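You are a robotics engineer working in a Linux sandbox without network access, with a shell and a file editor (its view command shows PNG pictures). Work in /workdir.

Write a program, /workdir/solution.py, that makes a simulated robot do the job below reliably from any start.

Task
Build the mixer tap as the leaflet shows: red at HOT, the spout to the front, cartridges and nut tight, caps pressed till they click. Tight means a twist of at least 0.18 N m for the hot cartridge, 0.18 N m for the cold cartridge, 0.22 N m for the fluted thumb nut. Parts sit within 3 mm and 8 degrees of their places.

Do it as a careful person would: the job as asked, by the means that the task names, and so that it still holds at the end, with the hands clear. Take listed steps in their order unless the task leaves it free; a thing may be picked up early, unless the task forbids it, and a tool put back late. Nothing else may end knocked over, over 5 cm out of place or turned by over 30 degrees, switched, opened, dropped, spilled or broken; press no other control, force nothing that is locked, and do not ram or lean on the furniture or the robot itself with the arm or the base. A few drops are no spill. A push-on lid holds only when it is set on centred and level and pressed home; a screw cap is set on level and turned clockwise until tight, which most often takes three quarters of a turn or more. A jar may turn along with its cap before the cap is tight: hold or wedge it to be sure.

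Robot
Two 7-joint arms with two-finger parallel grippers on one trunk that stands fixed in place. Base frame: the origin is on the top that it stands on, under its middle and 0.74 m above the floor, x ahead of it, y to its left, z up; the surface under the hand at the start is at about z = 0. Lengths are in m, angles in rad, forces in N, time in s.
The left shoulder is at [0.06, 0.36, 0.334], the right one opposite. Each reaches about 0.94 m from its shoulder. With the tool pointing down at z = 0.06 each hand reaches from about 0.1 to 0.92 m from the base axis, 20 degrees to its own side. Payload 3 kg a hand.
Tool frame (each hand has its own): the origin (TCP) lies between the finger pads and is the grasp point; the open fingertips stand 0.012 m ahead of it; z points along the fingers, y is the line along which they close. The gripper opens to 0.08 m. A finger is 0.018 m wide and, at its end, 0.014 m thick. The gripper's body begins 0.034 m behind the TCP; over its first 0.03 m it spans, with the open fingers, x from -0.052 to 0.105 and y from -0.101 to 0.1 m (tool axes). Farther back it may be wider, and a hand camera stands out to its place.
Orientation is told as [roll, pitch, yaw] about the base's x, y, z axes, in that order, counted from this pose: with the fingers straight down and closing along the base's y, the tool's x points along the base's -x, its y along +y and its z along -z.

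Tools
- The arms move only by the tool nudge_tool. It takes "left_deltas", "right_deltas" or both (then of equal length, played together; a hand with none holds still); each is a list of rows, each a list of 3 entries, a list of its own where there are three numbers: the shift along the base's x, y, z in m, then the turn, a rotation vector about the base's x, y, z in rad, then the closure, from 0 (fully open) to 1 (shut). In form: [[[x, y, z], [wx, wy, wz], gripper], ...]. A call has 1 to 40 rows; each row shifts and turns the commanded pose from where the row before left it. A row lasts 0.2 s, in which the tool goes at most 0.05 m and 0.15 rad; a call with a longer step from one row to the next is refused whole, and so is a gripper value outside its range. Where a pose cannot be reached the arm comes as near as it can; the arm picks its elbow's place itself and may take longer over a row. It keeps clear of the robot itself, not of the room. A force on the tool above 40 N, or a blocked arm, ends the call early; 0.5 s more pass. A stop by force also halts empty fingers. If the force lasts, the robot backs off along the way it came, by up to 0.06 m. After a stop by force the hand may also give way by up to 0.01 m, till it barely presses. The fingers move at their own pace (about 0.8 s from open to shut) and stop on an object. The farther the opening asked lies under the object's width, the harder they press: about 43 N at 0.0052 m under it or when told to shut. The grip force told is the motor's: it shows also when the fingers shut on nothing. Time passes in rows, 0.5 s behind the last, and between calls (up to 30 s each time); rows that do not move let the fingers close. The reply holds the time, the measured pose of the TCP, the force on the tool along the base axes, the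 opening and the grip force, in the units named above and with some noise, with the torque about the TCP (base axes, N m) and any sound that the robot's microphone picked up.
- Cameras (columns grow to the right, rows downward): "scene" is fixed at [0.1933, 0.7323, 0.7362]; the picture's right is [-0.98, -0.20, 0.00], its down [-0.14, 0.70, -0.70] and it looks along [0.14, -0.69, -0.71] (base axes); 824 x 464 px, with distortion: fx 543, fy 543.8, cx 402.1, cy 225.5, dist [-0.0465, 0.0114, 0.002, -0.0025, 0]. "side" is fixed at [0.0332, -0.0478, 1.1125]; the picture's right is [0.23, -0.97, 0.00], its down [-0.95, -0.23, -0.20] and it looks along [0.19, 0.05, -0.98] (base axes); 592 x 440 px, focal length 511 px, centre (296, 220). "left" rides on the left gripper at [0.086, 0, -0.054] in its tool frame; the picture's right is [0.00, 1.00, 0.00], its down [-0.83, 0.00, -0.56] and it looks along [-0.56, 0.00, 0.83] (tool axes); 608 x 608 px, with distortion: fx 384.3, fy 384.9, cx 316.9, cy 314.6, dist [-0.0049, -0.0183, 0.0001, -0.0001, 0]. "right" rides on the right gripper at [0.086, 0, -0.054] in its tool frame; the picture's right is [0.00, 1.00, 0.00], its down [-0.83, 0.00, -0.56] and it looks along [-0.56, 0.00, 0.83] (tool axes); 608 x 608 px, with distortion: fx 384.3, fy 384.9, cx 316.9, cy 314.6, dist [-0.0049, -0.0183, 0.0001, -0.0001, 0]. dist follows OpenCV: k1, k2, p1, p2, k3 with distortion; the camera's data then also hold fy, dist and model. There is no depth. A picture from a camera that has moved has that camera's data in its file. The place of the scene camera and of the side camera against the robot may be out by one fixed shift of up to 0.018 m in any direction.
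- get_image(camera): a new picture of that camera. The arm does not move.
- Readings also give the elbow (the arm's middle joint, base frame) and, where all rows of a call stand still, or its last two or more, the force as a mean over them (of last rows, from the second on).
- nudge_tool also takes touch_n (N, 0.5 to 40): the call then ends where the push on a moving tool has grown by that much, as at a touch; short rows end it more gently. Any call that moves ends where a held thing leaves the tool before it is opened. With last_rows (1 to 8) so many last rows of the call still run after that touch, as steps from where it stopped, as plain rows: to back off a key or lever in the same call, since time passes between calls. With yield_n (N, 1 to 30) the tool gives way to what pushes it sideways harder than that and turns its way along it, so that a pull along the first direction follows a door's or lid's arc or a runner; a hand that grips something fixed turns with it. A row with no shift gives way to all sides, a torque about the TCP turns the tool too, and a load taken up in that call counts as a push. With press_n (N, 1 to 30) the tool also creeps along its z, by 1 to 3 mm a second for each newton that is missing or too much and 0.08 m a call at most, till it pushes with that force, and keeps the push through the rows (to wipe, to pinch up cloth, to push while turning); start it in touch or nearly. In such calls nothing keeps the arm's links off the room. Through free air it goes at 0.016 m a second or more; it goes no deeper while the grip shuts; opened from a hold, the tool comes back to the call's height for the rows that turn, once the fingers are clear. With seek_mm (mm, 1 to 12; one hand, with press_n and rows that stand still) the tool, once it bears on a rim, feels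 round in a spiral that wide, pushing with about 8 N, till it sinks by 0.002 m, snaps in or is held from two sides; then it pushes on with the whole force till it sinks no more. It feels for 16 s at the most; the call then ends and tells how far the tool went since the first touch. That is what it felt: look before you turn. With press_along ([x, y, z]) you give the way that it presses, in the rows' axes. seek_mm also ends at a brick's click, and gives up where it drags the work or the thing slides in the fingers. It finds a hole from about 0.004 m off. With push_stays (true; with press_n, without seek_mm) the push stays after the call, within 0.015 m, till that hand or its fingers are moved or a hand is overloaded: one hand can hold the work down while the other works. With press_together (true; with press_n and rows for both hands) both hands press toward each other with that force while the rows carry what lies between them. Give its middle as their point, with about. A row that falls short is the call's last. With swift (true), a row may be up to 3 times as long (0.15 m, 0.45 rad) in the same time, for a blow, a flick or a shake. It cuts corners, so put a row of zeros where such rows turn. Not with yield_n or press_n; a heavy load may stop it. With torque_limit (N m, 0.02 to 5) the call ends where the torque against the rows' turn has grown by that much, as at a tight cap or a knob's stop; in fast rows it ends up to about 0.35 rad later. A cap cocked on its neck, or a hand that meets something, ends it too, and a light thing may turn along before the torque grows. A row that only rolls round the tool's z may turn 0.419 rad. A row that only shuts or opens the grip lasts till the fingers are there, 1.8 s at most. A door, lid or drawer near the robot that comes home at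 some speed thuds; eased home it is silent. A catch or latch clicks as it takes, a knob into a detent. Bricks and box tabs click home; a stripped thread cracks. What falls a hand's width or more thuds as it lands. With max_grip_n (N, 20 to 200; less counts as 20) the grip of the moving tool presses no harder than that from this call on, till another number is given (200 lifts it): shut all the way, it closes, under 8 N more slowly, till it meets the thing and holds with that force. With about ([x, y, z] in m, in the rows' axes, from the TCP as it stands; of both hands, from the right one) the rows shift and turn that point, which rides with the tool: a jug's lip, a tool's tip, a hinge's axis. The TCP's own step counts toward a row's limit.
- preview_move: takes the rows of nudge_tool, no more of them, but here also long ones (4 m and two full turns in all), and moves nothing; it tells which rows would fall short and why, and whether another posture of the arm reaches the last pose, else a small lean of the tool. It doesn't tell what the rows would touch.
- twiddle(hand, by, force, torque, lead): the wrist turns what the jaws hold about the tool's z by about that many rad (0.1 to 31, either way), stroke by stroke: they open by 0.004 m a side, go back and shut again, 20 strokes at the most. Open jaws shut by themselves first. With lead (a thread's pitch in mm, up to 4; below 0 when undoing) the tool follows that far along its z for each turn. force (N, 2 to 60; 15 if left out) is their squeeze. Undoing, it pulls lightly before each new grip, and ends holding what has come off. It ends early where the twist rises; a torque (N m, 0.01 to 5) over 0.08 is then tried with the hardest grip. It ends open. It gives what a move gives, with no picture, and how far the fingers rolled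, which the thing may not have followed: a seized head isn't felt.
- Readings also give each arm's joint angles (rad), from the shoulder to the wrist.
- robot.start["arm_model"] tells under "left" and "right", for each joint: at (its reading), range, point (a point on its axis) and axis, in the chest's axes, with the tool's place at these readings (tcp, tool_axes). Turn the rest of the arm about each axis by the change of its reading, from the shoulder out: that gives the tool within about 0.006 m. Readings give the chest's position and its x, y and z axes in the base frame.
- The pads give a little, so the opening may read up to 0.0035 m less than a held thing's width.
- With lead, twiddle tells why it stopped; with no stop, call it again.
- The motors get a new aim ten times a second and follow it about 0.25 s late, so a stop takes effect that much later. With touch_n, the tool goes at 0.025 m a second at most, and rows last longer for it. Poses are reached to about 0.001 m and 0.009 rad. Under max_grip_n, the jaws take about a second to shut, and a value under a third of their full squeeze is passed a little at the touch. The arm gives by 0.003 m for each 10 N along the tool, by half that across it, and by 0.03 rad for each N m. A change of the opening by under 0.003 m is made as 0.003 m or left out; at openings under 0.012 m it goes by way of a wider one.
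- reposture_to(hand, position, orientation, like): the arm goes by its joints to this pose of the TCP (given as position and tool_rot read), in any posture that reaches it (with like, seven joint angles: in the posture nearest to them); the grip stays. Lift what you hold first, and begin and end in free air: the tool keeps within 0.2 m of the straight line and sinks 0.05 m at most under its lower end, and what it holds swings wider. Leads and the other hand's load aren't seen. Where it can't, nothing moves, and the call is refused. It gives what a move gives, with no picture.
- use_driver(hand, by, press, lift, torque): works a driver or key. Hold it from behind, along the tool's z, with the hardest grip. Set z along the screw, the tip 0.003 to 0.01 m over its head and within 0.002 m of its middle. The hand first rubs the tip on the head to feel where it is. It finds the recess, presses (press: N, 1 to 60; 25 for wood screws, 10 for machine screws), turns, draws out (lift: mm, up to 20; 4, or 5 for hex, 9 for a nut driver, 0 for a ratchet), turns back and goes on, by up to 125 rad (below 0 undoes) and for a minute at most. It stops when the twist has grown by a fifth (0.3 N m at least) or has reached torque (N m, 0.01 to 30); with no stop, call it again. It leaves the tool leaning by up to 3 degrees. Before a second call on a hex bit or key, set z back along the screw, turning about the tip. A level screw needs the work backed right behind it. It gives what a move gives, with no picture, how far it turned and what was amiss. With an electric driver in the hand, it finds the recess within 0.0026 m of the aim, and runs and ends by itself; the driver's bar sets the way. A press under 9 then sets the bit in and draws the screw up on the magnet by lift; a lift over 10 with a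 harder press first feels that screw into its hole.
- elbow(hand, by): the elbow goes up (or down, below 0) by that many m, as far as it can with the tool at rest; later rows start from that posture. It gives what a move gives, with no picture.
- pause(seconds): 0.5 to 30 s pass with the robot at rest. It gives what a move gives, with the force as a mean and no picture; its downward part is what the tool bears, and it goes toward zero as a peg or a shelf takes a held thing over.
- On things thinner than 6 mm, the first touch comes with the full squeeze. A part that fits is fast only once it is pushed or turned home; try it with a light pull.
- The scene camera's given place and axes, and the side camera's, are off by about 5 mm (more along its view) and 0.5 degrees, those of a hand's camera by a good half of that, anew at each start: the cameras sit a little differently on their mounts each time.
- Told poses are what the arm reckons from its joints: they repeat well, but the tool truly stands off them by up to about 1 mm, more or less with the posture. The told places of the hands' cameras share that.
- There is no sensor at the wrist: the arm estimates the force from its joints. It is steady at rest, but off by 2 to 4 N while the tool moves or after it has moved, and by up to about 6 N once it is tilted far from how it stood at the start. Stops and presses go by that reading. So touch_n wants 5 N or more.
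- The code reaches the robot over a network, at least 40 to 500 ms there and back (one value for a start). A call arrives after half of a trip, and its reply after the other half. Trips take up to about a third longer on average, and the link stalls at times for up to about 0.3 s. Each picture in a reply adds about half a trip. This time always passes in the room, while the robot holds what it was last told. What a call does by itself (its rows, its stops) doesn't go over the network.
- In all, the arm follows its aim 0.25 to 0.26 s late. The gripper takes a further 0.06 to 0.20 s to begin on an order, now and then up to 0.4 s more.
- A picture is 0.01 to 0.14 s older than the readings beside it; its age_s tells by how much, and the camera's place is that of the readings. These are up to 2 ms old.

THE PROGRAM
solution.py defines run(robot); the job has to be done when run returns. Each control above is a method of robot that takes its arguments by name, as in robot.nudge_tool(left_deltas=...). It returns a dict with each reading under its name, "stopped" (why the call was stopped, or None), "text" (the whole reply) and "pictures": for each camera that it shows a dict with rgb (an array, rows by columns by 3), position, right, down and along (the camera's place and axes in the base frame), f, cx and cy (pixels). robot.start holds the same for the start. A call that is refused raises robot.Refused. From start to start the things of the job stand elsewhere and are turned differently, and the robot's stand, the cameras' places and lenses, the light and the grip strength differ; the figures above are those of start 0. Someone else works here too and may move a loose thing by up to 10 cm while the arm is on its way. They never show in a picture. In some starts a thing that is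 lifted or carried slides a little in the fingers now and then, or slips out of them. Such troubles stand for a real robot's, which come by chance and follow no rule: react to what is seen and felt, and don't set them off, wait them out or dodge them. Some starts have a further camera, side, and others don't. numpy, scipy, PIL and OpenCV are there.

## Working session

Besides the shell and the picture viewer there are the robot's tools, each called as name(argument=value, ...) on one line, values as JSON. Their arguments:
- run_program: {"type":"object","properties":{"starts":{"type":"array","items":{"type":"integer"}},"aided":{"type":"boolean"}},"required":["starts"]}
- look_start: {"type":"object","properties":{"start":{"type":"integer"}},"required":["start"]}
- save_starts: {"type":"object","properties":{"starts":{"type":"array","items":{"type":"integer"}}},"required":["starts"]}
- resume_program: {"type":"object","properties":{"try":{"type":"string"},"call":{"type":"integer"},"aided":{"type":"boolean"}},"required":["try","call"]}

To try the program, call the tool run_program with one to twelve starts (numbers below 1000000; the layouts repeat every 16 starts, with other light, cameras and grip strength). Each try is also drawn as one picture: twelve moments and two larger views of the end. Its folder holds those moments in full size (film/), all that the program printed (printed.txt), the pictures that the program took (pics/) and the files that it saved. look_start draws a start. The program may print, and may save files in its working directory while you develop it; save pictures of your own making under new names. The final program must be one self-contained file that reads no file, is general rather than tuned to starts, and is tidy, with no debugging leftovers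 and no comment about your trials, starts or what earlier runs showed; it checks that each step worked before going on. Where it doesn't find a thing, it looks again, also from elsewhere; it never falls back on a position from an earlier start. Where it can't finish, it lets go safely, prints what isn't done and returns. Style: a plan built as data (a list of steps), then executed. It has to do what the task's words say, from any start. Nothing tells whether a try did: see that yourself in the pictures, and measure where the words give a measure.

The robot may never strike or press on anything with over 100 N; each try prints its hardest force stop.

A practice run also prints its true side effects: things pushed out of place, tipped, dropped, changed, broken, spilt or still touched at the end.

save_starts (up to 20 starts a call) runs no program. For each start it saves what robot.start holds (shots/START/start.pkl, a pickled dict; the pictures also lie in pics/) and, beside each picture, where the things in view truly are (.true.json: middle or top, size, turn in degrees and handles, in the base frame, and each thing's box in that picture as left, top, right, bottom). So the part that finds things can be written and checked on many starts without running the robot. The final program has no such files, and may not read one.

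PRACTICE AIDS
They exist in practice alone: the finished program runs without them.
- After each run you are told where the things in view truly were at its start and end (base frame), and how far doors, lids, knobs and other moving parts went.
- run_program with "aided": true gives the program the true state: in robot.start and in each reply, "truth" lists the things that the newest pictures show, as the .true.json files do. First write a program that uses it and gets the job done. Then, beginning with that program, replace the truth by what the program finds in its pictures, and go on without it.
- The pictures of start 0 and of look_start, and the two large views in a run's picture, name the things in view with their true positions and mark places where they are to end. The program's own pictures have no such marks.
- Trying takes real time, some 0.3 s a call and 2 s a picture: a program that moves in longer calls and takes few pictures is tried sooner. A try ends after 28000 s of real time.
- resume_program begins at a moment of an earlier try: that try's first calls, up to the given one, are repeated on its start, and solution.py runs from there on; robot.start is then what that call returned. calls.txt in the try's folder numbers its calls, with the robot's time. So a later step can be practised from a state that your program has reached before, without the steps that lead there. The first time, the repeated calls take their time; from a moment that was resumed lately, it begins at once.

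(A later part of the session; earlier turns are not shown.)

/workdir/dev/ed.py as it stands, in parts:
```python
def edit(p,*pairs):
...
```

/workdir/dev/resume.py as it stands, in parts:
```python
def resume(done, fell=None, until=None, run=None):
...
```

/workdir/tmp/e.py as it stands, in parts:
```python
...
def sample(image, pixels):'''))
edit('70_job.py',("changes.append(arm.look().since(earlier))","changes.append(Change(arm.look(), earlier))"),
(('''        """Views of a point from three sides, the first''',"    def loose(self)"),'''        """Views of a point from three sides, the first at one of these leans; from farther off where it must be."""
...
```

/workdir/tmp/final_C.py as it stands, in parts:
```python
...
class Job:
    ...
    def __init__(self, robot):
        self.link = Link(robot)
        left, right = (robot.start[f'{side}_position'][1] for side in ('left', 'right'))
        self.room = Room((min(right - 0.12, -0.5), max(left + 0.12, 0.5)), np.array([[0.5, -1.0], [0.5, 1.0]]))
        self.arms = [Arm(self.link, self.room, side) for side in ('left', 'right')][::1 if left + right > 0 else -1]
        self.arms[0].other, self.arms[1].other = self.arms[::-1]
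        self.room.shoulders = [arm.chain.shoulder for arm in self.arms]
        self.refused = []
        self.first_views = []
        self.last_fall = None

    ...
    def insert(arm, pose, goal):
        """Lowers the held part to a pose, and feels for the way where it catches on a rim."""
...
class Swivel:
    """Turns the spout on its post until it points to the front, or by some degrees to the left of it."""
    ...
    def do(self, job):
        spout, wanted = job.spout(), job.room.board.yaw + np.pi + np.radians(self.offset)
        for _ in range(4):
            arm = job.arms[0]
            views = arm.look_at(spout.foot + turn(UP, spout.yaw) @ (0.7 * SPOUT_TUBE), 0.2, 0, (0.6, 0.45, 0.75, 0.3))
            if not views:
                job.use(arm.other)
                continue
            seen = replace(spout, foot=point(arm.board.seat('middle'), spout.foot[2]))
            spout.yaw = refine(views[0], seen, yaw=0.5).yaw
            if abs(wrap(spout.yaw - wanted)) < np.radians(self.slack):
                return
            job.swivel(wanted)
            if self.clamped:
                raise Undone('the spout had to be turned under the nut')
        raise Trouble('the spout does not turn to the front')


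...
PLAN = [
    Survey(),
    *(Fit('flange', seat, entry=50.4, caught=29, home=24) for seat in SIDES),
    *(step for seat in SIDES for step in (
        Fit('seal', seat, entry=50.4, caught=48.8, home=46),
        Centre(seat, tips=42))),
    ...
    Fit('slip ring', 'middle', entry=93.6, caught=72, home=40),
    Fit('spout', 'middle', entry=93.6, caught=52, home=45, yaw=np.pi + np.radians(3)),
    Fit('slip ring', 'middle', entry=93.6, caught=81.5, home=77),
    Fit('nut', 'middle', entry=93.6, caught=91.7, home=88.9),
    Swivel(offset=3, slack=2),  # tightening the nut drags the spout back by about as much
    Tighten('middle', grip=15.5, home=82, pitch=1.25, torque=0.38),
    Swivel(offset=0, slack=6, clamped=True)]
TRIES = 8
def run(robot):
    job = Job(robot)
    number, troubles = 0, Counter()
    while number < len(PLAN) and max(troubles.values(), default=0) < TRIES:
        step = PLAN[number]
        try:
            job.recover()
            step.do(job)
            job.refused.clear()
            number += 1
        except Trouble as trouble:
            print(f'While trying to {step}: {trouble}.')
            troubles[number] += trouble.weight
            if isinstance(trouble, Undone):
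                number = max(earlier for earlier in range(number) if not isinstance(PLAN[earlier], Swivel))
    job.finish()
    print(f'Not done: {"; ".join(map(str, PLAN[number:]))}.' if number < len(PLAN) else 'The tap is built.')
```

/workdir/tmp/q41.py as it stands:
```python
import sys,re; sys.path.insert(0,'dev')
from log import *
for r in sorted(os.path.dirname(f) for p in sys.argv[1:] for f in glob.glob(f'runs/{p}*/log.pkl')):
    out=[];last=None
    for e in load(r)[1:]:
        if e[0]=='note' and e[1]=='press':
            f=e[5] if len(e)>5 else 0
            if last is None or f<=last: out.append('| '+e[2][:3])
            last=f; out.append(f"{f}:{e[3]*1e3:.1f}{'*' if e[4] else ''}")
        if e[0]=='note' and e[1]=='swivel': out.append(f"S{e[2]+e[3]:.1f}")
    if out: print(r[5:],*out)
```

```bash
cd /workdir && export OMP_NUM_THREADS=1; python tmp/q41.py 063 | sed -E 's/ (10|17):[0-9.]+( |$)/ /g; s/ (10|17):[0-9.]+( |$)/ /g' | cut -c1-170; python - <<'EOF'
import sys; sys.path.insert(0,'dev')
from ed import edit
edit('75_steps.py',("        for _ in range(4):\n            arm = job.arms[0]","        for slack in self.slack + np.arange(4):\n            arm = job.arms[0]"),("np.radians(self.slack):","np.radians(slack):"))
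EOF
python dev/final.py; python -m py_compile solution.py; cp solution.py tmp/final_C.py; md5sum solution.py; grep -n "^class Swivel" -A28 solution.py | cut -d- -f2-
```

```text
063_start64 | han 24:81.8 30:77.0 | han 24:76.9 | red 24:91.4 30:91.3 | blu 17:91.5* S-0.0 S1.6 S-0.2
063_start65 | han 24:77.2 | han 24:76.8 | red 17:91.7* | blu 17:91.7* S0.9 S2.1 S-1.4
063_start67 | han 24:76.9 | han 24:76.9 | red 17:91.8* | blu 24:91.5* S1.6 S-0.5
063_start68 | han 24:77.2 | han 24:77.2 | red 17:91.8* | blu 24:91.7* S1.5 S0.4
063_start69 | han 24:77.2 | han 24:77.6 | red 24:91.6* | blu 17:91.7* S1.4 S-2.0
063_start71 | han 24:77.2 | han 24:77.0 | red 24:91.5* | blu 24:91.4* S2.5 S-0.0
063_start73 | han 24:77.6 | han 24:77.5 | red 24:91.8* | blu 17:91.9*
063_start75 | han 24:76.8 | han 24:81.6 30:77.2 | red 24:91.9* | blu 24:91.8 30:91.2 S2.1 S-0.2
2594 lines
3713141314dfde2b4882730075917a75  solution.py
2520:class Swivel:
    """Turns the spout on its post until it points to the front, or by some degrees to the left of it."""
    offset: float
    slack: float
    clamped: bool = False  # under the tight nut, which a turn may loosen

    def __str__(self):
        return 'turn the spout to the front'

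    def do(self, job):
        spout, wanted = job.spout(), job.room.board.yaw + np.pi + np.radians(self.offset)
        for slack in self.slack + np.arange(4):
            arm = job.arms[0]
            views = arm.look_at(spout.foot + turn(UP, spout.yaw) @ (0.7 * SPOUT_TUBE), 0.2, 0, (0.6, 0.45, 0.75, 0.3))
            if not views:
                job.use(arm.other)
                continue
            seen = replace(spout, foot=point(arm.board.seat('middle'), spout.foot[2]))
            spout.yaw = refine(views[0], seen, yaw=0.5).yaw
            if abs(wrap(spout.yaw - wanted)) < np.radians(slack):
                return
            job.swivel(wanted)
            if self.clamped:
                raise Undone('the spout had to be turned under the nut')
        raise Trouble('the spout does not turn to the front')


# ---------------------------------------------------------------- the plan
```

run_program(starts=[124,125,126,127,128,129,130,131,132,133,134,138])

```text
start 124: the program ran to its end; ended at 2099 s after 671 calls; force stops 1, the hardest at 40 N; side effects: none; picture: runs/064_start124/film.png
truly, at the start (base frame, m): wide flange middle [0.182, 0.711, 0.005], turned 38.0 degrees; seal ring middle [0.197, 0.593, 0.027], turned -104.0 degrees; bell shroud middle [0.479, 0.618, 0.022], turned 31.0 degrees; spindle bush middle [0.479, 0.426, 0.006], turned -64.0 degrees; cross handle middle [0.377, 0.495, 0.007], turned -106.0 degrees; slip ring middle [0.17, 0.489, 0.027], turned -104.0 degrees; wide flange middle [0.4, 0.025, 0.005], turned -94.0 degrees; seal ring middle [0.174, 0.12, 0.027], turned -75.0 degrees; bell shroud middle [0.303, 0.012, 0.022], turned 165.0 degrees; spindle bush middle [0.417, 0.105, 0.006],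 turned -148.0 degrees; cross handle middle [0.224, -0.087, 0.007], turned 179.0 degrees; slip ring middle [0.202, 0.016, 0.027], turned -75.0 degrees; swivel spout middle [0.239, 0.348, 0.023], turned 179.0 degrees; hot cartridge middle [0.183, 0.541, 0.034], turned -104.0 degrees; index cap middle [0.308, 0.553, 0.006], turned -78.0 degrees; cold cartridge middle [0.188, 0.068, 0.034], turned -75.0 degrees
truly, at the end (base frame, m): wide flange middle [0.369, 0.192, 0.029], turned -42.0 degrees; bell shroud middle [0.369, 0.347, 0.056], turned 170.0 degrees; spindle bush middle [0.37, 0.348, 0.083], turned -87.0 degrees; cross handle middle [0.37, 0.349, 0.084], turned -179.0 degrees; wide flange middle [0.369, 0.348, 0.029], turned -92.0 degrees; seal ring middle [0.37, 0.348, 0.049], turned -161.0 degrees; bell shroud middle [0.371, 0.192, 0.056], turned -173.0 degrees; spindle bush middle [0.37, 0.192, 0.083], turned -127.0 degrees; cross handle middle [0.37, 0.192, 0.084], turned -91.0 degrees; slip ring middle [0.37, 0.269, 0.079], turned -90.0 degrees; swivel spout middle [0.32, 0.273, 0.068], turned -94.0 degrees; index cap middle [0.37, 0.348, 0.098], turned -119.0 degrees; cold cartridge middle [0.37, 0.192, 0.069], turned -38.0 degrees; index cap middle [0.37, 0.192, 0.098], turned 104.0 degrees; fluted thumb nut middle [0.37, 0.27, 0.092], turned 114.0 degrees
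While trying to set the bush on the hot seat: the jaws did not close on the bush as they should.
While trying to set the slip ring on the middle seat: the left hand cannot bring the slip ring to its place.
The tap is built.

start 125: the program ran to its end; ended at 1361 s after 583 calls; force stops 0; side effects: none; picture: runs/064_start125/film.png
truly, at the start (base frame, m): wide flange middle [0.52, -0.066, 0.005], turned -106.0 degrees; seal ring middle [0.091, 0.139, 0.027], turned -61.0 degrees; bell shroud middle [0.114, -0.074, 0.022], turned 33.0 degrees; spindle bush middle [0.417, 0.056, 0.006], turned -101.0 degrees; cross handle middle [0.358, 0.128, 0.007], turned -23.0 degrees; slip ring middle [0.143, 0.044, 0.027], turned -61.0 degrees; wide flange middle [0.378, -0.597, 0.005], turned -1.0 degrees; seal ring middle [0.247, -0.35, 0.027], turned -121.0 degrees; bell shroud middle [0.112, -0.159, 0.022], turned 53.0 degrees; spindle bush middle [0.461, -0.126, 0.006], turned 143.0 degrees; cross handle middle [0.526, -0.167, 0.007], turned 168.0 degrees; slip ring middle [0.193, -0.443, 0.027], turned -121.0 degrees; swivel spout middle [0.235, -0.042, 0.023], turned 5.0 degrees; hot cartridge middle [0.117, 0.092, 0.034], turned -61.0 degrees; index cap middle [0.365, 0.059, 0.006], turned -93.0 degrees; cold cartridge middle [0.22, -0.396, 0.034], turned -121.0 degrees
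truly, at the end (base frame, m): wide flange middle [0.37, -0.052, 0.029], turned -106.0 degrees; seal ring middle [0.37, -0.208, 0.049], turned -99.0 degrees; bell shroud middle [0.37, -0.052, 0.056], turned 74.0 degrees; spindle bush middle [0.369, -0.208, 0.083], turned -121.0 degrees; cross handle middle [0.37, -0.053, 0.084], turned -89.0 degrees; slip ring middle [0.37, -0.131, 0.043], turned -20.0 degrees; wide flange middle [0.369, -0.208, 0.029], turned 65.0 degrees; seal ring middle [0.37, -0.052, 0.049], turned -81.0 degrees; bell shroud middle [0.369, -0.209, 0.056], turned -25.0 degrees; cross handle middle [0.369, -0.209, 0.084], turned 180.0 degrees; slip ring middle [0.371, -0.13, 0.079], turned -86.0 degrees; swivel spout middle [0.32, -0.131, 0.068], turned -90.0 degrees; hot cartridge middle [0.37, -0.052, 0.069], turned -115.0 degrees; index cap middle [0.37, -0.052, 0.098], turned -93.0 degrees; cold cartridge middle [0.37, -0.208, 0.069], turned -117.0 degrees; index cap middle [0.37, -0.208, 0.098], turned 1.0 degrees
While trying to set the flange on the cold seat: the jaws did not close on the flange as they should.
While trying to set the hot cartridge on the hot seat: the hot cartridge did not go onto its place.
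While trying to set the nut on the middle seat: the nut lies otherwise than it seemed.
The tap is built.

start 126: the program ran to its end; ended at 1389 s after 533 calls; force stops 1, the hardest at 40 N; side effects: none; picture: runs/064_start126/film.png
truly, at the start (base frame, m): wide flange middle [0.111, 0.19, 0.005], turned -9.0 degrees; seal ring middle [0.254, 0.228, 0.027], turned -87.0 degrees; bell shroud middle [0.128, -0.138, 0.022], turned 107.0 degrees; spindle bush middle [0.353, 0.273, 0.006], turned -100.0 degrees; cross handle middle [0.504, -0.074, 0.007], turned 67.0 degrees; slip ring middle [0.26, 0.12, 0.027], turned -87.0 degrees; wide flange middle [0.443, -0.544, 0.005], turned -131.0 degrees; seal ring middle [0.255, -0.295, 0.027], turned -75.0 degrees; bell shroud middle [0.484, -0.218, 0.022], turned -11.0 degrees; spindle bush middle [0.142, -0.204, 0.006], turned -54.0 degrees; cross handle middle [0.383, -0.376, 0.007], turned -72.0 degrees; slip ring middle [0.282, -0.399, 0.027], turned -75.0 degrees; swivel spout middle [0.244, -0.104, 0.023], turned -5.0 degrees; hot cartridge middle [0.257, 0.174, 0.034], turned -87.0 degrees; index cap middle [0.485, 0.133, 0.006], turned 83.0 degrees; cold cartridge middle [0.269, -0.347, 0.034], turned -75.0 degrees
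truly, at the end (base frame, m): wide flange middle [0.37, -0.052, 0.029], turned 71.0 degrees; seal ring middle [0.37, -0.208, 0.049], turned -141.0 degrees; bell shroud middle [0.369, -0.209, 0.056], turned 47.0 degrees; spindle bush middle [0.37, -0.208, 0.084], turned -180.0 degrees; cross handle middle [0.369, -0.052, 0.084], turned 0.0 degrees; slip ring middle [0.37, -0.131, 0.043], turned -61.0 degrees; wide flange middle [0.37, -0.209, 0.029], turned -71.0 degrees; seal ring middle [0.37, -0.052, 0.049], turned -101.0 degrees; bell shroud middle [0.37, -0.053, 0.056], turned -31.0 degrees; spindle bush middle [0.37, -0.052, 0.083], turned -114.0 degrees; cross handle middle [0.37, -0.208, 0.084], turned 0.0 degrees; slip ring middle [0.371, -0.13, 0.079], turned -26.0 degrees; swivel spout middle [0.32, -0.129, 0.068], turned -92.0 degrees; hot cartridge middle [0.37, -0.052, 0.069], turned -117.0 degrees; index cap middle [0.37, -0.052, 0.098], turned 115.0 degrees; cold cartridge middle [0.37, -0.208, 0.069], turned -57.0 degrees
The tap is built.

start 127: the program ran to its end; ended at 1301 s after 555 calls; force stops 3, the hardest at 40 N; side effects: none; picture: runs/064_start127/film.png
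truly, at the start (base frame, m): wide flange middle [0.494, 0.064, 0.005], turned -15.0 degrees; seal ring middle [0.262, 0.457, 0.027], turned -84.0 degrees; bell shroud middle [0.104, 0.235, 0.022], turned -35.0 degrees; spindle bush middle [0.366, 0.354, 0.006], turned 43.0 degrees; cross handle middle [0.496, 0.167, 0.007], turned -168.0 degrees; slip ring middle [0.274, 0.35, 0.027], turned -84.0 degrees; wide flange middle [0.302, -0.409, 0.005], turned -165.0 degrees; seal ring middle [0.351, -0.12, 0.027], turned -92.0 degrees; bell shroud middle [0.269, -0.258, 0.022], turned 87.0 degrees; spindle bush middle [0.171, -0.179, 0.006], turned -92.0 degrees; cross handle middle [0.502, -0.058, 0.007], turned -6.0 degrees; slip ring middle [0.348, -0.228, 0.027], turned -92.0 degrees; swivel spout middle [0.228, 0.142, 0.023], turned 128.0 degrees; hot cartridge middle [0.268, 0.403, 0.034], turned -84.0 degrees; index cap middle [0.41, 0.389, 0.006], turned -72.0 degrees; cold cartridge middle [0.349, -0.174, 0.034], turned -92.0 degrees
truly, at the end (base frame, m): wide flange middle [0.369, 0.148, 0.029], turned -15.0 degrees; seal ring middle [0.37, -0.008, 0.049], turned -180.0 degrees; bell shroud middle [0.37, 0.149, 0.056], turned 25.0 degrees; spindle bush middle [0.37, 0.148, 0.083], turned 3.0 degrees; cross handle middle [0.37, 0.147, 0.084], turned 180.0 degrees; slip ring middle [0.37, 0.07, 0.043], turned -82.0 degrees; wide flange middle [0.369, -0.008, 0.029], turned -126.0 degrees; seal ring middle [0.37, 0.148, 0.049], turned -80.0 degrees; bell shroud middle [0.37, -0.008, 0.056], turned 104.0 degrees; cross handle middle [0.37, -0.008, 0.084], turned 0.0 degrees; slip ring middle [0.37, 0.069, 0.079], turned -66.0 degrees; swivel spout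 middle [0.32, 0.07, 0.068], turned -91.0 degrees; hot cartridge middle [0.37, 0.148, 0.069], turned -57.0 degrees; index cap middle [0.37, 0.148, 0.098], turned -145.0 degrees; cold cartridge middle [0.37, -0.008, 0.069], turned -141.0 degrees; index cap middle [0.37, -0.008, 0.098], turned 108.0 degrees
While trying to set the flange on the cold seat: the flange slipped out of the right hand.
The tap is built.

start 128: the program ran to its end; ended at 1531 s after 561 calls; force stops 0; side effects: none; picture: runs/064_start128/film.png
truly, at the start (base frame, m): wide flange middle [0.416, 0.374, 0.005], turned -162.0 degrees; seal ring middle [0.239, 0.346, 0.027], turned -62.0 degrees; bell shroud middle [0.419, 0.202, 0.022], turned -146.0 degrees; spindle bush middle [0.091, 0.0, 0.006], turned 59.0 degrees; cross handle middle [0.122, 0.138, 0.007], turned 32.0 degrees; slip ring middle [0.289, 0.251, 0.027], turned -62.0 degrees; wide flange middle [0.325, -0.433, 0.005], turned 21.0 degrees; seal ring middle [0.17, -0.241, 0.027], turned -76.0 degrees; bell shroud middle [0.27, -0.125, 0.022], turned -177.0 degrees; spindle bush middle [0.291, -0.217, 0.006], turned -59.0 degrees; cross handle middle [0.456, 0.099, 0.007], turned -169.0 degrees; slip ring middle [0.196, -0.346, 0.027], turned -76.0 degrees; swivel spout middle [0.258, 0.068, 0.023], turned -168.0 degrees; hot cartridge middle [0.264, 0.299, 0.034], turned -62.0 degrees; index cap middle [0.46, 0.308, 0.006], turned -88.0 degrees; cold cartridge middle [0.183, -0.293, 0.034], turned -76.0 degrees
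truly, at the end (base frame, m): wide flange middle [0.37, 0.048, 0.029], turned 140.0 degrees; seal ring middle [0.37, 0.048, 0.049], turned -99.0 degrees; bell shroud middle [0.37, 0.048, 0.056], turned -126.0 degrees; spindle bush middle [0.37, -0.108, 0.083], turned -2.0 degrees; cross handle middle [0.37, 0.048, 0.084], turned -1.0 degrees; slip ring middle [0.37, -0.031, 0.043], turned -162.0 degrees; wide flange middle [0.37, -0.108, 0.029], turned 1.0 degrees; seal ring middle [0.37, -0.108, 0.049], turned -120.0 degrees; bell shroud middle [0.37, -0.107, 0.056], turned -158.0 degrees; spindle bush middle [0.37, 0.049, 0.083], turned -1.0 degrees; cross handle middle [0.37, -0.109, 0.084], turned 180.0 degrees; slip ring middle [0.37, -0.03, 0.079], turned -67.0 degrees; swivel spout middle [0.32, -0.029, 0.068], turned -91.0 degrees; hot cartridge middle [0.37, 0.048, 0.069], turned 4.0 degrees; index cap middle [0.37, 0.048, 0.098], turned -67.0 degrees; cold cartridge middle [0.37, -0.108, 0.069], turned -137.0 degrees
While trying to set the flange on the cold seat: the flange is not where it was.
The tap is built.

start 129: the program ran to its end; ended at 1418 s after 532 calls; force stops 1, the hardest at 40 N; side effects: none; picture: runs/064_start129/film.png
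truly, at the start (base frame, m): wide flange middle [0.416, 0.026, 0.005], turned -61.0 degrees; seal ring middle [0.185, 0.449, 0.027], turned -78.0 degrees; bell shroud middle [0.293, 0.319, 0.022], turned 133.0 degrees; spindle bush middle [0.386, 0.534, 0.006], turned -176.0 degrees; cross handle middle [0.475, 0.321, 0.007], turned -102.0 degrees; slip ring middle [0.206, 0.343, 0.027], turned -78.0 degrees; wide flange middle [0.207, 0.019, 0.005], turned 70.0 degrees; seal ring middle [0.124, -0.1, 0.027], turned -109.0 degrees; bell shroud middle [0.442, -0.232, 0.022], turned -176.0 degrees; spindle bush middle [0.495, -0.135, 0.006], turned 115.0 degrees; cross handle middle [0.294, -0.14, 0.007], turned -155.0 degrees; slip ring middle [0.089, -0.203, 0.027], turned -109.0 degrees; swivel spout middle [0.148, 0.17, 0.023], turned -173.0 degrees; hot cartridge middle [0.196, 0.396, 0.034], turned -78.0 degrees; index cap middle [0.283, 0.41, 0.006], turned -97.0 degrees; cold cartridge middle [0.106, -0.152, 0.034], turned -109.0 degrees
truly, at the end (base frame, m): wide flange middle [0.319, 0.148, 0.029], turned -21.0 degrees; seal ring middle [0.32, -0.008, 0.049], turned 159.0 degrees; bell shroud middle [0.319, 0.148, 0.056], turned 154.0 degrees; spindle bush middle [0.32, -0.008, 0.083], turned 63.0 degrees; cross handle middle [0.32, 0.148, 0.084], turned -90.0 degrees; slip ring middle [0.32, 0.069, 0.043], turned -62.0 degrees; wide flange middle [0.319, -0.008, 0.029], turned 50.0 degrees; seal ring middle [0.32, 0.148, 0.049], turned -81.0 degrees; bell shroud middle [0.319, -0.007, 0.056], turned -117.0 degrees; cross handle middle [0.32, -0.009, 0.084], turned 180.0 degrees; slip ring middle [0.32, 0.07, 0.079], turned 174.0 degrees; swivel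 spout middle [0.27, 0.07, 0.068], turned -91.0 degrees; hot cartridge middle [0.32, 0.148, 0.069], turned -116.0 degrees; index cap middle [0.32, 0.148, 0.098], turned -151.0 degrees; cold cartridge middle [0.32, -0.008, 0.069], turned -118.0 degrees; index cap middle [0.32, -0.008, 0.098], turned -98.0 degrees
While trying to set the bell on the hot seat: the bell is not where it was.
The tap is built.

start 130: the program ran to its end; ended at 1827 s after 650 calls; force stops 2, the hardest at 40 N; side effects: none; picture: runs/064_start130/film.png
truly, at the start (base frame, m): wide flange middle [0.484, 0.1, 0.005], turned 91.0 degrees; seal ring middle [0.148, 0.223, 0.027], turned -76.0 degrees; bell shroud middle [0.382, 0.192, 0.022], turned -78.0 degrees; spindle bush middle [0.433, 0.367, 0.006], turned -112.0 degrees; cross handle middle [0.321, 0.318, 0.007], turned 42.0 degrees; slip ring middle [0.174, 0.118, 0.027], turned -76.0 degrees; wide flange middle [0.039, -0.156, 0.005], turned -95.0 degrees; seal ring middle [0.359, -0.318, 0.027], turned -100.0 degrees; bell shroud middle [0.514, 0.021, 0.022], turned 45.0 degrees; spindle bush middle [0.26, -0.383, 0.006], turned -67.0 degrees; cross handle middle [0.421, -0.235, 0.007], turned -103.0 degrees; slip ring middle [0.341, -0.424, 0.027], turned -100.0 degrees; swivel spout middle [0.266, -0.036, 0.023], turned 8.0 degrees; hot cartridge middle [0.161, 0.171, 0.034], turned -76.0 degrees; index cap middle [0.309, 0.175, 0.006], turned -96.0 degrees; cold cartridge middle [0.35, -0.371, 0.034], turned -100.0 degrees
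truly, at the end (base frame, m): wide flange middle [0.369, 0.048, 0.029], turned 91.0 degrees; seal ring middle [0.37, -0.108, 0.049], turned -81.0 degrees; bell shroud middle [0.369, 0.048, 0.056], turned -97.0 degrees; spindle bush middle [0.37, 0.048, 0.083], turned -153.0 degrees; cross handle middle [0.37, 0.048, 0.084], turned 0.0 degrees; slip ring middle [0.37, -0.03, 0.043], turned -84.0 degrees; wide flange middle [0.37, -0.108, 0.029], turned -136.0 degrees; seal ring middle [0.37, 0.048, 0.049], turned -81.0 degrees; bell shroud middle [0.369, -0.108, 0.056], turned 25.0 degrees; spindle bush middle [0.37, -0.108, 0.083], turned -7.0 degrees; cross handle middle [0.37, -0.108, 0.085], turned -90.0 degrees; slip ring middle [0.371, -0.03, 0.079], turned -49.0 degrees; swivel spout middle [0.32, -0.029, 0.068], turned -92.0 degrees; hot cartridge middle [0.37, 0.048, 0.069], turned -17.0 degrees; index cap middle [0.37, 0.048, 0.098], turned -117.0 degrees; cold cartridge middle [0.37, -0.108, 0.069], turned -77.0 degrees
While trying to set the flange on the cold seat: the left arm finds no clear way.
While trying to set the flange on the cold seat: the left arm finds no clear way.
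While trying to set the seal on the hot seat: the right arm cannot reach down there.
While trying to set the seal on the hot seat: the right arm cannot reach down there.
While trying to set the seal on the hot seat: the right arm cannot reach down there.
While trying to set the seal on the hot seat: the right arm cannot reach down there.
While trying to set the seal on the hot seat: the right arm cannot reach down there.
While trying to set the seal on the hot seat: the left arm cannot reach down there.
While trying to set the seal on the hot seat: the left arm cannot reach down there.
While trying to set the seal on the cold seat: the right arm cannot reach down there.
While trying to set the seal on the cold seat: the right arm cannot reach down there.
While trying to set the seal on the cold seat: the right arm cannot reach down there.
While trying to set the seal on the cold seat: the right arm cannot reach down there.
While trying to set the seal on the cold seat: the right arm cannot reach down there.
While trying to set the seal on the cold seat: the left arm cannot reach down there.
While trying to set the seal on the cold seat: the left arm cannot reach down there.
While trying to set the bush on the cold seat: the bush is not where it was.
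The tap is built.

start 131: the program ran to its end; ended at 1378 s after 543 calls; force stops 1, the hardest at 40 N; side effects: none; picture: runs/064_start131/film.png
truly, at the start (base frame, m): wide flange middle [0.185, 0.187, 0.005], turned 76.0 degrees; seal ring middle [0.313, 0.402, 0.027], turned -110.0 degrees; bell shroud middle [0.388, 0.514, 0.022], turned -179.0 degrees; spindle bush middle [0.476, 0.382, 0.006], turned -124.0 degrees; cross handle middle [0.071, 0.174, 0.007], turned -68.0 degrees; slip ring middle [0.276, 0.301, 0.027], turned -110.0 degrees; wide flange middle [0.496, -0.331, 0.005], turned -117.0 degrees; seal ring middle [0.144, -0.079, 0.027], turned -106.0 degrees; bell shroud middle [0.487, -0.15, 0.022], turned -134.0 degrees; spindle bush middle [0.17, 0.012, 0.006], turned 124.0 degrees; cross handle middle [0.241, -0.387, 0.007], turned 109.0 degrees; slip ring middle [0.114, -0.183, 0.027], turned -106.0 degrees; swivel spout middle [0.273, 0.155, 0.023], turned -10.0 degrees; hot cartridge middle [0.294, 0.352, 0.034], turned -110.0 degrees; index cap middle [0.537, 0.289, 0.006], turned -66.0 degrees; cold cartridge middle [0.129, -0.131, 0.034], turned -106.0 degrees
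truly, at the end (base frame, m): wide flange middle [0.37, 0.148, 0.029], turned 136.0 degrees; seal ring middle [0.37, 0.148, 0.049], turned -180.0 degrees; bell shroud middle [0.37, -0.008, 0.056], turned 122.0 degrees; spindle bush middle [0.37, -0.008, 0.083], turned -163.0 degrees; cross handle middle [0.37, 0.147, 0.084], turned -91.0 degrees; slip ring middle [0.37, 0.07, 0.043], turned -62.0 degrees; wide flange middle [0.37, -0.007, 0.029], turned -76.0 degrees; seal ring middle [0.37, -0.008, 0.049], turned 180.0 degrees; bell shroud middle [0.369, 0.148, 0.056], turned -115.0 degrees; spindle bush middle [0.37, 0.148, 0.083], turned 163.0 degrees; cross handle middle [0.37, -0.007, 0.084], turned -180.0 degrees; slip ring middle [0.371, 0.07, 0.079], turned -146.0 degrees; swivel spout middle [0.32, 0.07, 0.068], turned -91.0 degrees; hot cartridge middle [0.37, 0.148, 0.069], turned 4.0 degrees; index cap middle [0.37, 0.148, 0.098], turned -167.0 degrees; cold cartridge middle [0.37, -0.008, 0.069], turned -117.0 degrees
The tap is built.

start 132: the program ran to its end; ended at 1490 s after 549 calls; force stops 1, the hardest at 40 N; side effects: none; picture: runs/064_start132/film.png
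truly, at the start (base frame, m): wide flange middle [0.468, 0.189, 0.005], turned -57.0 degrees; seal ring middle [0.296, 0.247, 0.027], turned -111.0 degrees; bell shroud middle [0.546, 0.327, 0.022], turned -167.0 degrees; spindle bush middle [0.377, 0.143, 0.006], turned 14.0 degrees; cross handle middle [0.106, 0.161, 0.007], turned 90.0 degrees; slip ring middle [0.258, 0.146, 0.027], turned -111.0 degrees; wide flange middle [0.527, -0.059, 0.005], turned 75.0 degrees; seal ring middle [0.284, -0.31, 0.027], turned -107.0 degrees; bell shroud middle [0.127, -0.237, 0.022], turned 49.0 degrees; spindle bush middle [0.411, -0.342, 0.006], turned 165.0 degrees; cross handle middle [0.427, -0.235, 0.007], turned 5.0 degrees; slip ring middle [0.252, -0.413, 0.027], turned -107.0 degrees; swivel spout middle [0.205, -0.076, 0.023], turned -102.0 degrees; hot cartridge middle [0.277, 0.197, 0.034], turned -111.0 degrees; index cap middle [0.377, 0.302, 0.006], turned -60.0 degrees; cold cartridge middle [0.268, -0.361, 0.034], turned -107.0 degrees
truly, at the end (base frame, m): wide flange middle [0.369, 0.048, 0.029], turned -117.0 degrees; seal ring middle [0.37, 0.048, 0.049], turned -159.0 degrees; bell shroud middle [0.37, 0.048, 0.056], turned -167.0 degrees; spindle bush middle [0.37, 0.048, 0.083], turned 13.0 degrees; cross handle middle [0.371, 0.048, 0.084], turned 90.0 degrees; slip ring middle [0.37, -0.03, 0.043], turned -122.0 degrees; wide flange middle [0.37, -0.108, 0.029], turned 16.0 degrees; seal ring middle [0.37, -0.108, 0.049], turned 180.0 degrees; bell shroud middle [0.37, -0.108, 0.056], turned -14.0 degrees; cross handle middle [0.37, -0.109, 0.084], turned 0.0 degrees; slip ring middle [0.37, -0.03, 0.079], turned -46.0 degrees; swivel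 spout middle [0.32, -0.029, 0.068], turned -92.0 degrees; hot cartridge middle [0.37, 0.048, 0.069], turned -118.0 degrees; index cap middle [0.37, 0.048, 0.098], turned -80.0 degrees; cold cartridge middle [0.37, -0.108, 0.069], turned -117.0 degrees; index cap middle [0.37, -0.108, 0.098], turned 169.0 degrees
The tap is built.

start 133: the program ran to its end; ended at 1386 s after 559 calls; force stops 0; side effects: none; picture: runs/064_start133/film.png
truly, at the start (base frame, m): wide flange middle [0.171, 0.204, 0.005], turned 157.0 degrees; seal ring middle [0.177, 0.513, 0.027], turned -80.0 degrees; bell shroud middle [0.61, 0.438, 0.022], turned -27.0 degrees; spindle bush middle [0.183, 0.317, 0.006], turned 105.0 degrees; cross handle middle [0.186, 0.625, 0.007], turned 39.0 degrees; slip ring middle [0.197, 0.407, 0.027], turned -80.0 degrees; wide flange middle [0.517, 0.111, 0.005], turned 136.0 degrees; seal ring middle [0.241, -0.081, 0.027], turned -93.0 degrees; bell shroud middle [0.368, -0.206, 0.022], turned 93.0 degrees; spindle bush middle [0.351, -0.11, 0.006], turned -149.0 degrees; cross handle middle [0.11, -0.024, 0.007], turned -108.0 degrees; slip ring middle [0.235, -0.189, 0.027], turned -93.0 degrees; swivel spout middle [0.261, 0.274, 0.023], turned -161.0 degrees; hot cartridge middle [0.187, 0.46, 0.034], turned -80.0 degrees; index cap middle [0.464, 0.431, 0.006], turned 58.0 degrees; cold cartridge middle [0.238, -0.135, 0.034], turned -93.0 degrees
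truly, at the end (base frame, m): wide flange middle [0.369, 0.092, 0.029], turned 157.0 degrees; seal ring middle [0.37, 0.248, 0.049], turned -179.0 degrees; bell shroud middle [0.369, 0.248, 0.056], turned -47.0 degrees; spindle bush middle [0.37, 0.092, 0.083], turned 105.0 degrees; cross handle middle [0.371, 0.092, 0.084], turned -91.0 degrees; slip ring middle [0.37, 0.17, 0.043], turned -120.0 degrees; wide flange middle [0.369, 0.248, 0.029], turned 156.0 degrees; seal ring middle [0.37, 0.092, 0.049], turned -82.0 degrees; bell shroud middle [0.369, 0.093, 0.056], turned 113.0 degrees; spindle bush middle [0.37, 0.248, 0.083], turned -128.0 degrees; cross handle middle [0.37, 0.249, 0.084], turned -89.0 degrees; slip ring middle [0.371, 0.17, 0.079], turned -47.0 degrees; swivel spout middle [0.32, 0.171, 0.068], turned -92.0 degrees; hot cartridge middle [0.37, 0.248, 0.069], turned -117.0 degrees; index cap middle [0.37, 0.248, 0.098], turned 39.0 degrees; cold cartridge middle [0.37, 0.092, 0.069], turned -56.0 degrees
While trying to set the flange on the cold seat: the flange is not where it was.
The tap is built.

start 134: the program ran to its end; ended at 1477 s after 634 calls; force stops 0; side effects: none; picture: runs/064_start134/film.png
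truly, at the start (base frame, m): wide flange middle [0.089, -0.06, 0.005], turned 22.0 degrees; seal ring middle [0.262, 0.041, 0.027], turned -58.0 degrees; bell shroud middle [0.35, 0.212, 0.022], turned 37.0 degrees; spindle bush middle [0.396, 0.033, 0.006], turned 159.0 degrees; cross handle middle [0.154, 0.128, 0.007], turned -114.0 degrees; slip ring middle [0.319, -0.051, 0.027], turned -58.0 degrees; wide flange middle [0.509, -0.31, 0.005], turned 3.0 degrees; seal ring middle [0.145, -0.471, 0.027], turned -60.0 degrees; bell shroud middle [0.538, -0.496, 0.022], turned -91.0 degrees; spindle bush middle [0.295, -0.251, 0.006], turned 46.0 degrees; cross handle middle [0.494, -0.103, 0.007], turned -5.0 degrees; slip ring middle [0.199, -0.565, 0.027], turned -60.0 degrees; swivel spout middle [0.212, -0.244, 0.023], turned -23.0 degrees; hot cartridge middle [0.29, -0.005, 0.034], turned -58.0 degrees; index cap middle [0.275, 0.11, 0.006], turned 27.0 degrees; cold cartridge middle [0.172, -0.518, 0.034], turned -60.0 degrees
truly, at the end (base frame, m): wide flange middle [0.371, -0.308, 0.029], turned 15.0 degrees; seal ring middle [0.37, -0.152, 0.049], turned -81.0 degrees; bell shroud middle [0.369, -0.152, 0.056], turned 18.0 degrees; spindle bush middle [0.37, -0.308, 0.083], turned -175.0 degrees; cross handle middle [0.369, -0.308, 0.084], turned -90.0 degrees; slip ring middle [0.37, -0.231, 0.043], turned -63.0 degrees; wide flange middle [0.369, -0.152, 0.029], turned 3.0 degrees; seal ring middle [0.37, -0.308, 0.049], turned -20.0 degrees; bell shroud middle [0.369, -0.308, 0.056], turned -51.0 degrees; spindle bush middle [0.37, -0.152, 0.083], turned 53.0 degrees; cross handle middle [0.37, -0.153, 0.084], turned 0.0 degrees; slip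 ring middle [0.371, -0.23, 0.079], turned 14.0 degrees; swivel spout middle [0.32, -0.229, 0.068], turned -91.0 degrees; hot cartridge middle [0.37, -0.152, 0.069], turned -37.0 degrees; index cap middle [0.37, -0.152, 0.098], turned 27.0 degrees; cold cartridge middle [0.37, -0.308, 0.069], turned -178.0 degrees
While trying to set the bush on the cold seat: the bush slipped out of the left hand.
While trying to set the handle on the cold seat: the handle slipped out of the left hand.
While trying to set the nut on the middle seat: the nut slipped out of the right hand.
The tap is built.

start 138: the program ran to its end; ended at 1489 s after 615 calls; force stops 0; side effects: none; picture: runs/064_start138/film.png
truly, at the start (base frame, m): wide flange middle [0.229, 0.339, 0.005], turned 174.0 degrees; seal ring middle [0.317, 0.31, 0.027], turned -74.0 degrees; bell shroud middle [0.23, 0.2, 0.022], turned 17.0 degrees; spindle bush middle [0.219, -0.057, 0.006], turned 94.0 degrees; cross handle middle [0.152, 0.062, 0.007], turned -163.0 degrees; slip ring middle [0.347, 0.206, 0.027], turned -74.0 degrees; wide flange middle [0.226, -0.486, 0.005], turned -173.0 degrees; seal ring middle [0.244, -0.258, 0.027], turned -97.0 degrees; bell shroud middle [0.168, -0.169, 0.022], turned -162.0 degrees; spindle bush middle [0.455, -0.385, 0.006], turned 38.0 degrees; cross handle middle [0.45, -0.198, 0.007], turned 111.0 degrees; slip ring middle [0.232, -0.365, 0.027], turned -97.0 degrees; swivel spout middle [0.24, 0.067, 0.023], turned -1.0 degrees; hot cartridge middle [0.332, 0.258, 0.034], turned -74.0 degrees; index cap middle [0.409, 0.228, 0.006], turned -35.0 degrees; cold cartridge middle [0.238, -0.311, 0.034], turned -97.0 degrees
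truly, at the end (base frame, m): wide flange middle [0.37, 0.049, 0.029], turned -125.0 degrees; seal ring middle [0.37, 0.048, 0.049], turned -85.0 degrees; bell shroud middle [0.371, 0.048, 0.056], turned -7.0 degrees; spindle bush middle [0.37, 0.048, 0.083], turned 112.0 degrees; cross handle middle [0.369, 0.048, 0.084], turned -89.0 degrees; slip ring middle [0.37, -0.03, 0.043], turned -101.0 degrees; wide flange middle [0.37, -0.108, 0.029], turned -150.0 degrees; seal ring middle [0.37, -0.108, 0.049], turned -140.0 degrees; bell shroud middle [0.37, -0.108, 0.056], turned 136.0 degrees; spindle bush middle [0.37, -0.108, 0.083], turned 61.0 degrees; cross handle middle [0.37, -0.109, 0.084], turned 92.0 degrees; slip ring middle [0.371, -0.03, 0.079], turned -85.0 degrees; swivel spout middle [0.32, -0.03, 0.068], turned -91.0 degrees; hot cartridge middle [0.37, 0.048, 0.069], turned -72.0 degrees; index cap middle [0.37, 0.048, 0.098], turned -104.0 degrees; cold cartridge middle [0.37, -0.108, 0.069], turned -116.0 degrees
While trying to set the handle on the hot seat: the handle slipped out of the left hand.
The tap is built.
```

```bash
cd /workdir && md5sum solution.py tmp/final_C.py && rm -rf tmp/src_C && cp -r src tmp/src_C && tail -8 runs/064_start124/calls.txt && python - <<'EOF'
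import sys; sys.path.insert(0,'dev')
from ed import edit
edit('70_job.py',("        self.refused = []\n","        self.refused = []\n        self.troubles = Counter()  # the tries that each step has used up\n"))
edit('75_steps.py',("for slack in self.slack + np.arange(4):","for slack in np.minimum(self.slack + job.troubles[self] + np.arange(4), 6):"),
("    slack: float\n    clamped","    slack: float    # how far off it may be at first; a degree more after each try\n    clamped"))
edit('80_plan.py',("    number, troubles = 0, Counter()\n","    number = 0\n"),("max(troubles.values()","max(job.troubles.values()"),("            troubles[number] +=","            job.troubles[step] +="),
("np.radians(3))","np.radians(3.5))"),("Swivel(offset=3, slack=2)","Swivel(offset=2.7, slack=2)"),("slack=6, clamped","slack=2.5, clamped"))
EOF
bash dev/mk.sh; python -c "
import solution as s; print(len(s.PLAN), len(set(s.PLAN)), s.PLAN[28:])"
cat dev/resume.py >> solution.py; cat >> solution.py <<'EOF'
_T = PLAN[29]
resume(30, None, None, 'none')
class Once:
    n = 0
    def __str__(s): return 'tighten again'
    def do(s, job):
        s.n += 1
        if s.n > 1: _T.do(job)
PLAN.insert(1, Once())
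EOF
```

```text
3713141314dfde2b4882730075917a75  solution.py
3713141314dfde2b4882730075917a75  tmp/final_C.py
662 2085.0 s nudge_tool
663 2088.1 s nudge_tool
664 2089.2 s nudge_tool
665 2090.2 s nudge_tool
666 2091.1 s nudge_tool
667 2094.8 s reposture_to
668 2095.0 s get_image
669 2098.4 s reposture_to
2652 solution.py
30 30 [Tighten(seat='middle', grip=15.5, home=82, pitch=1.25, torque=0.38), Swivel(offset=0, slack=2.5, clamped=True)]
```

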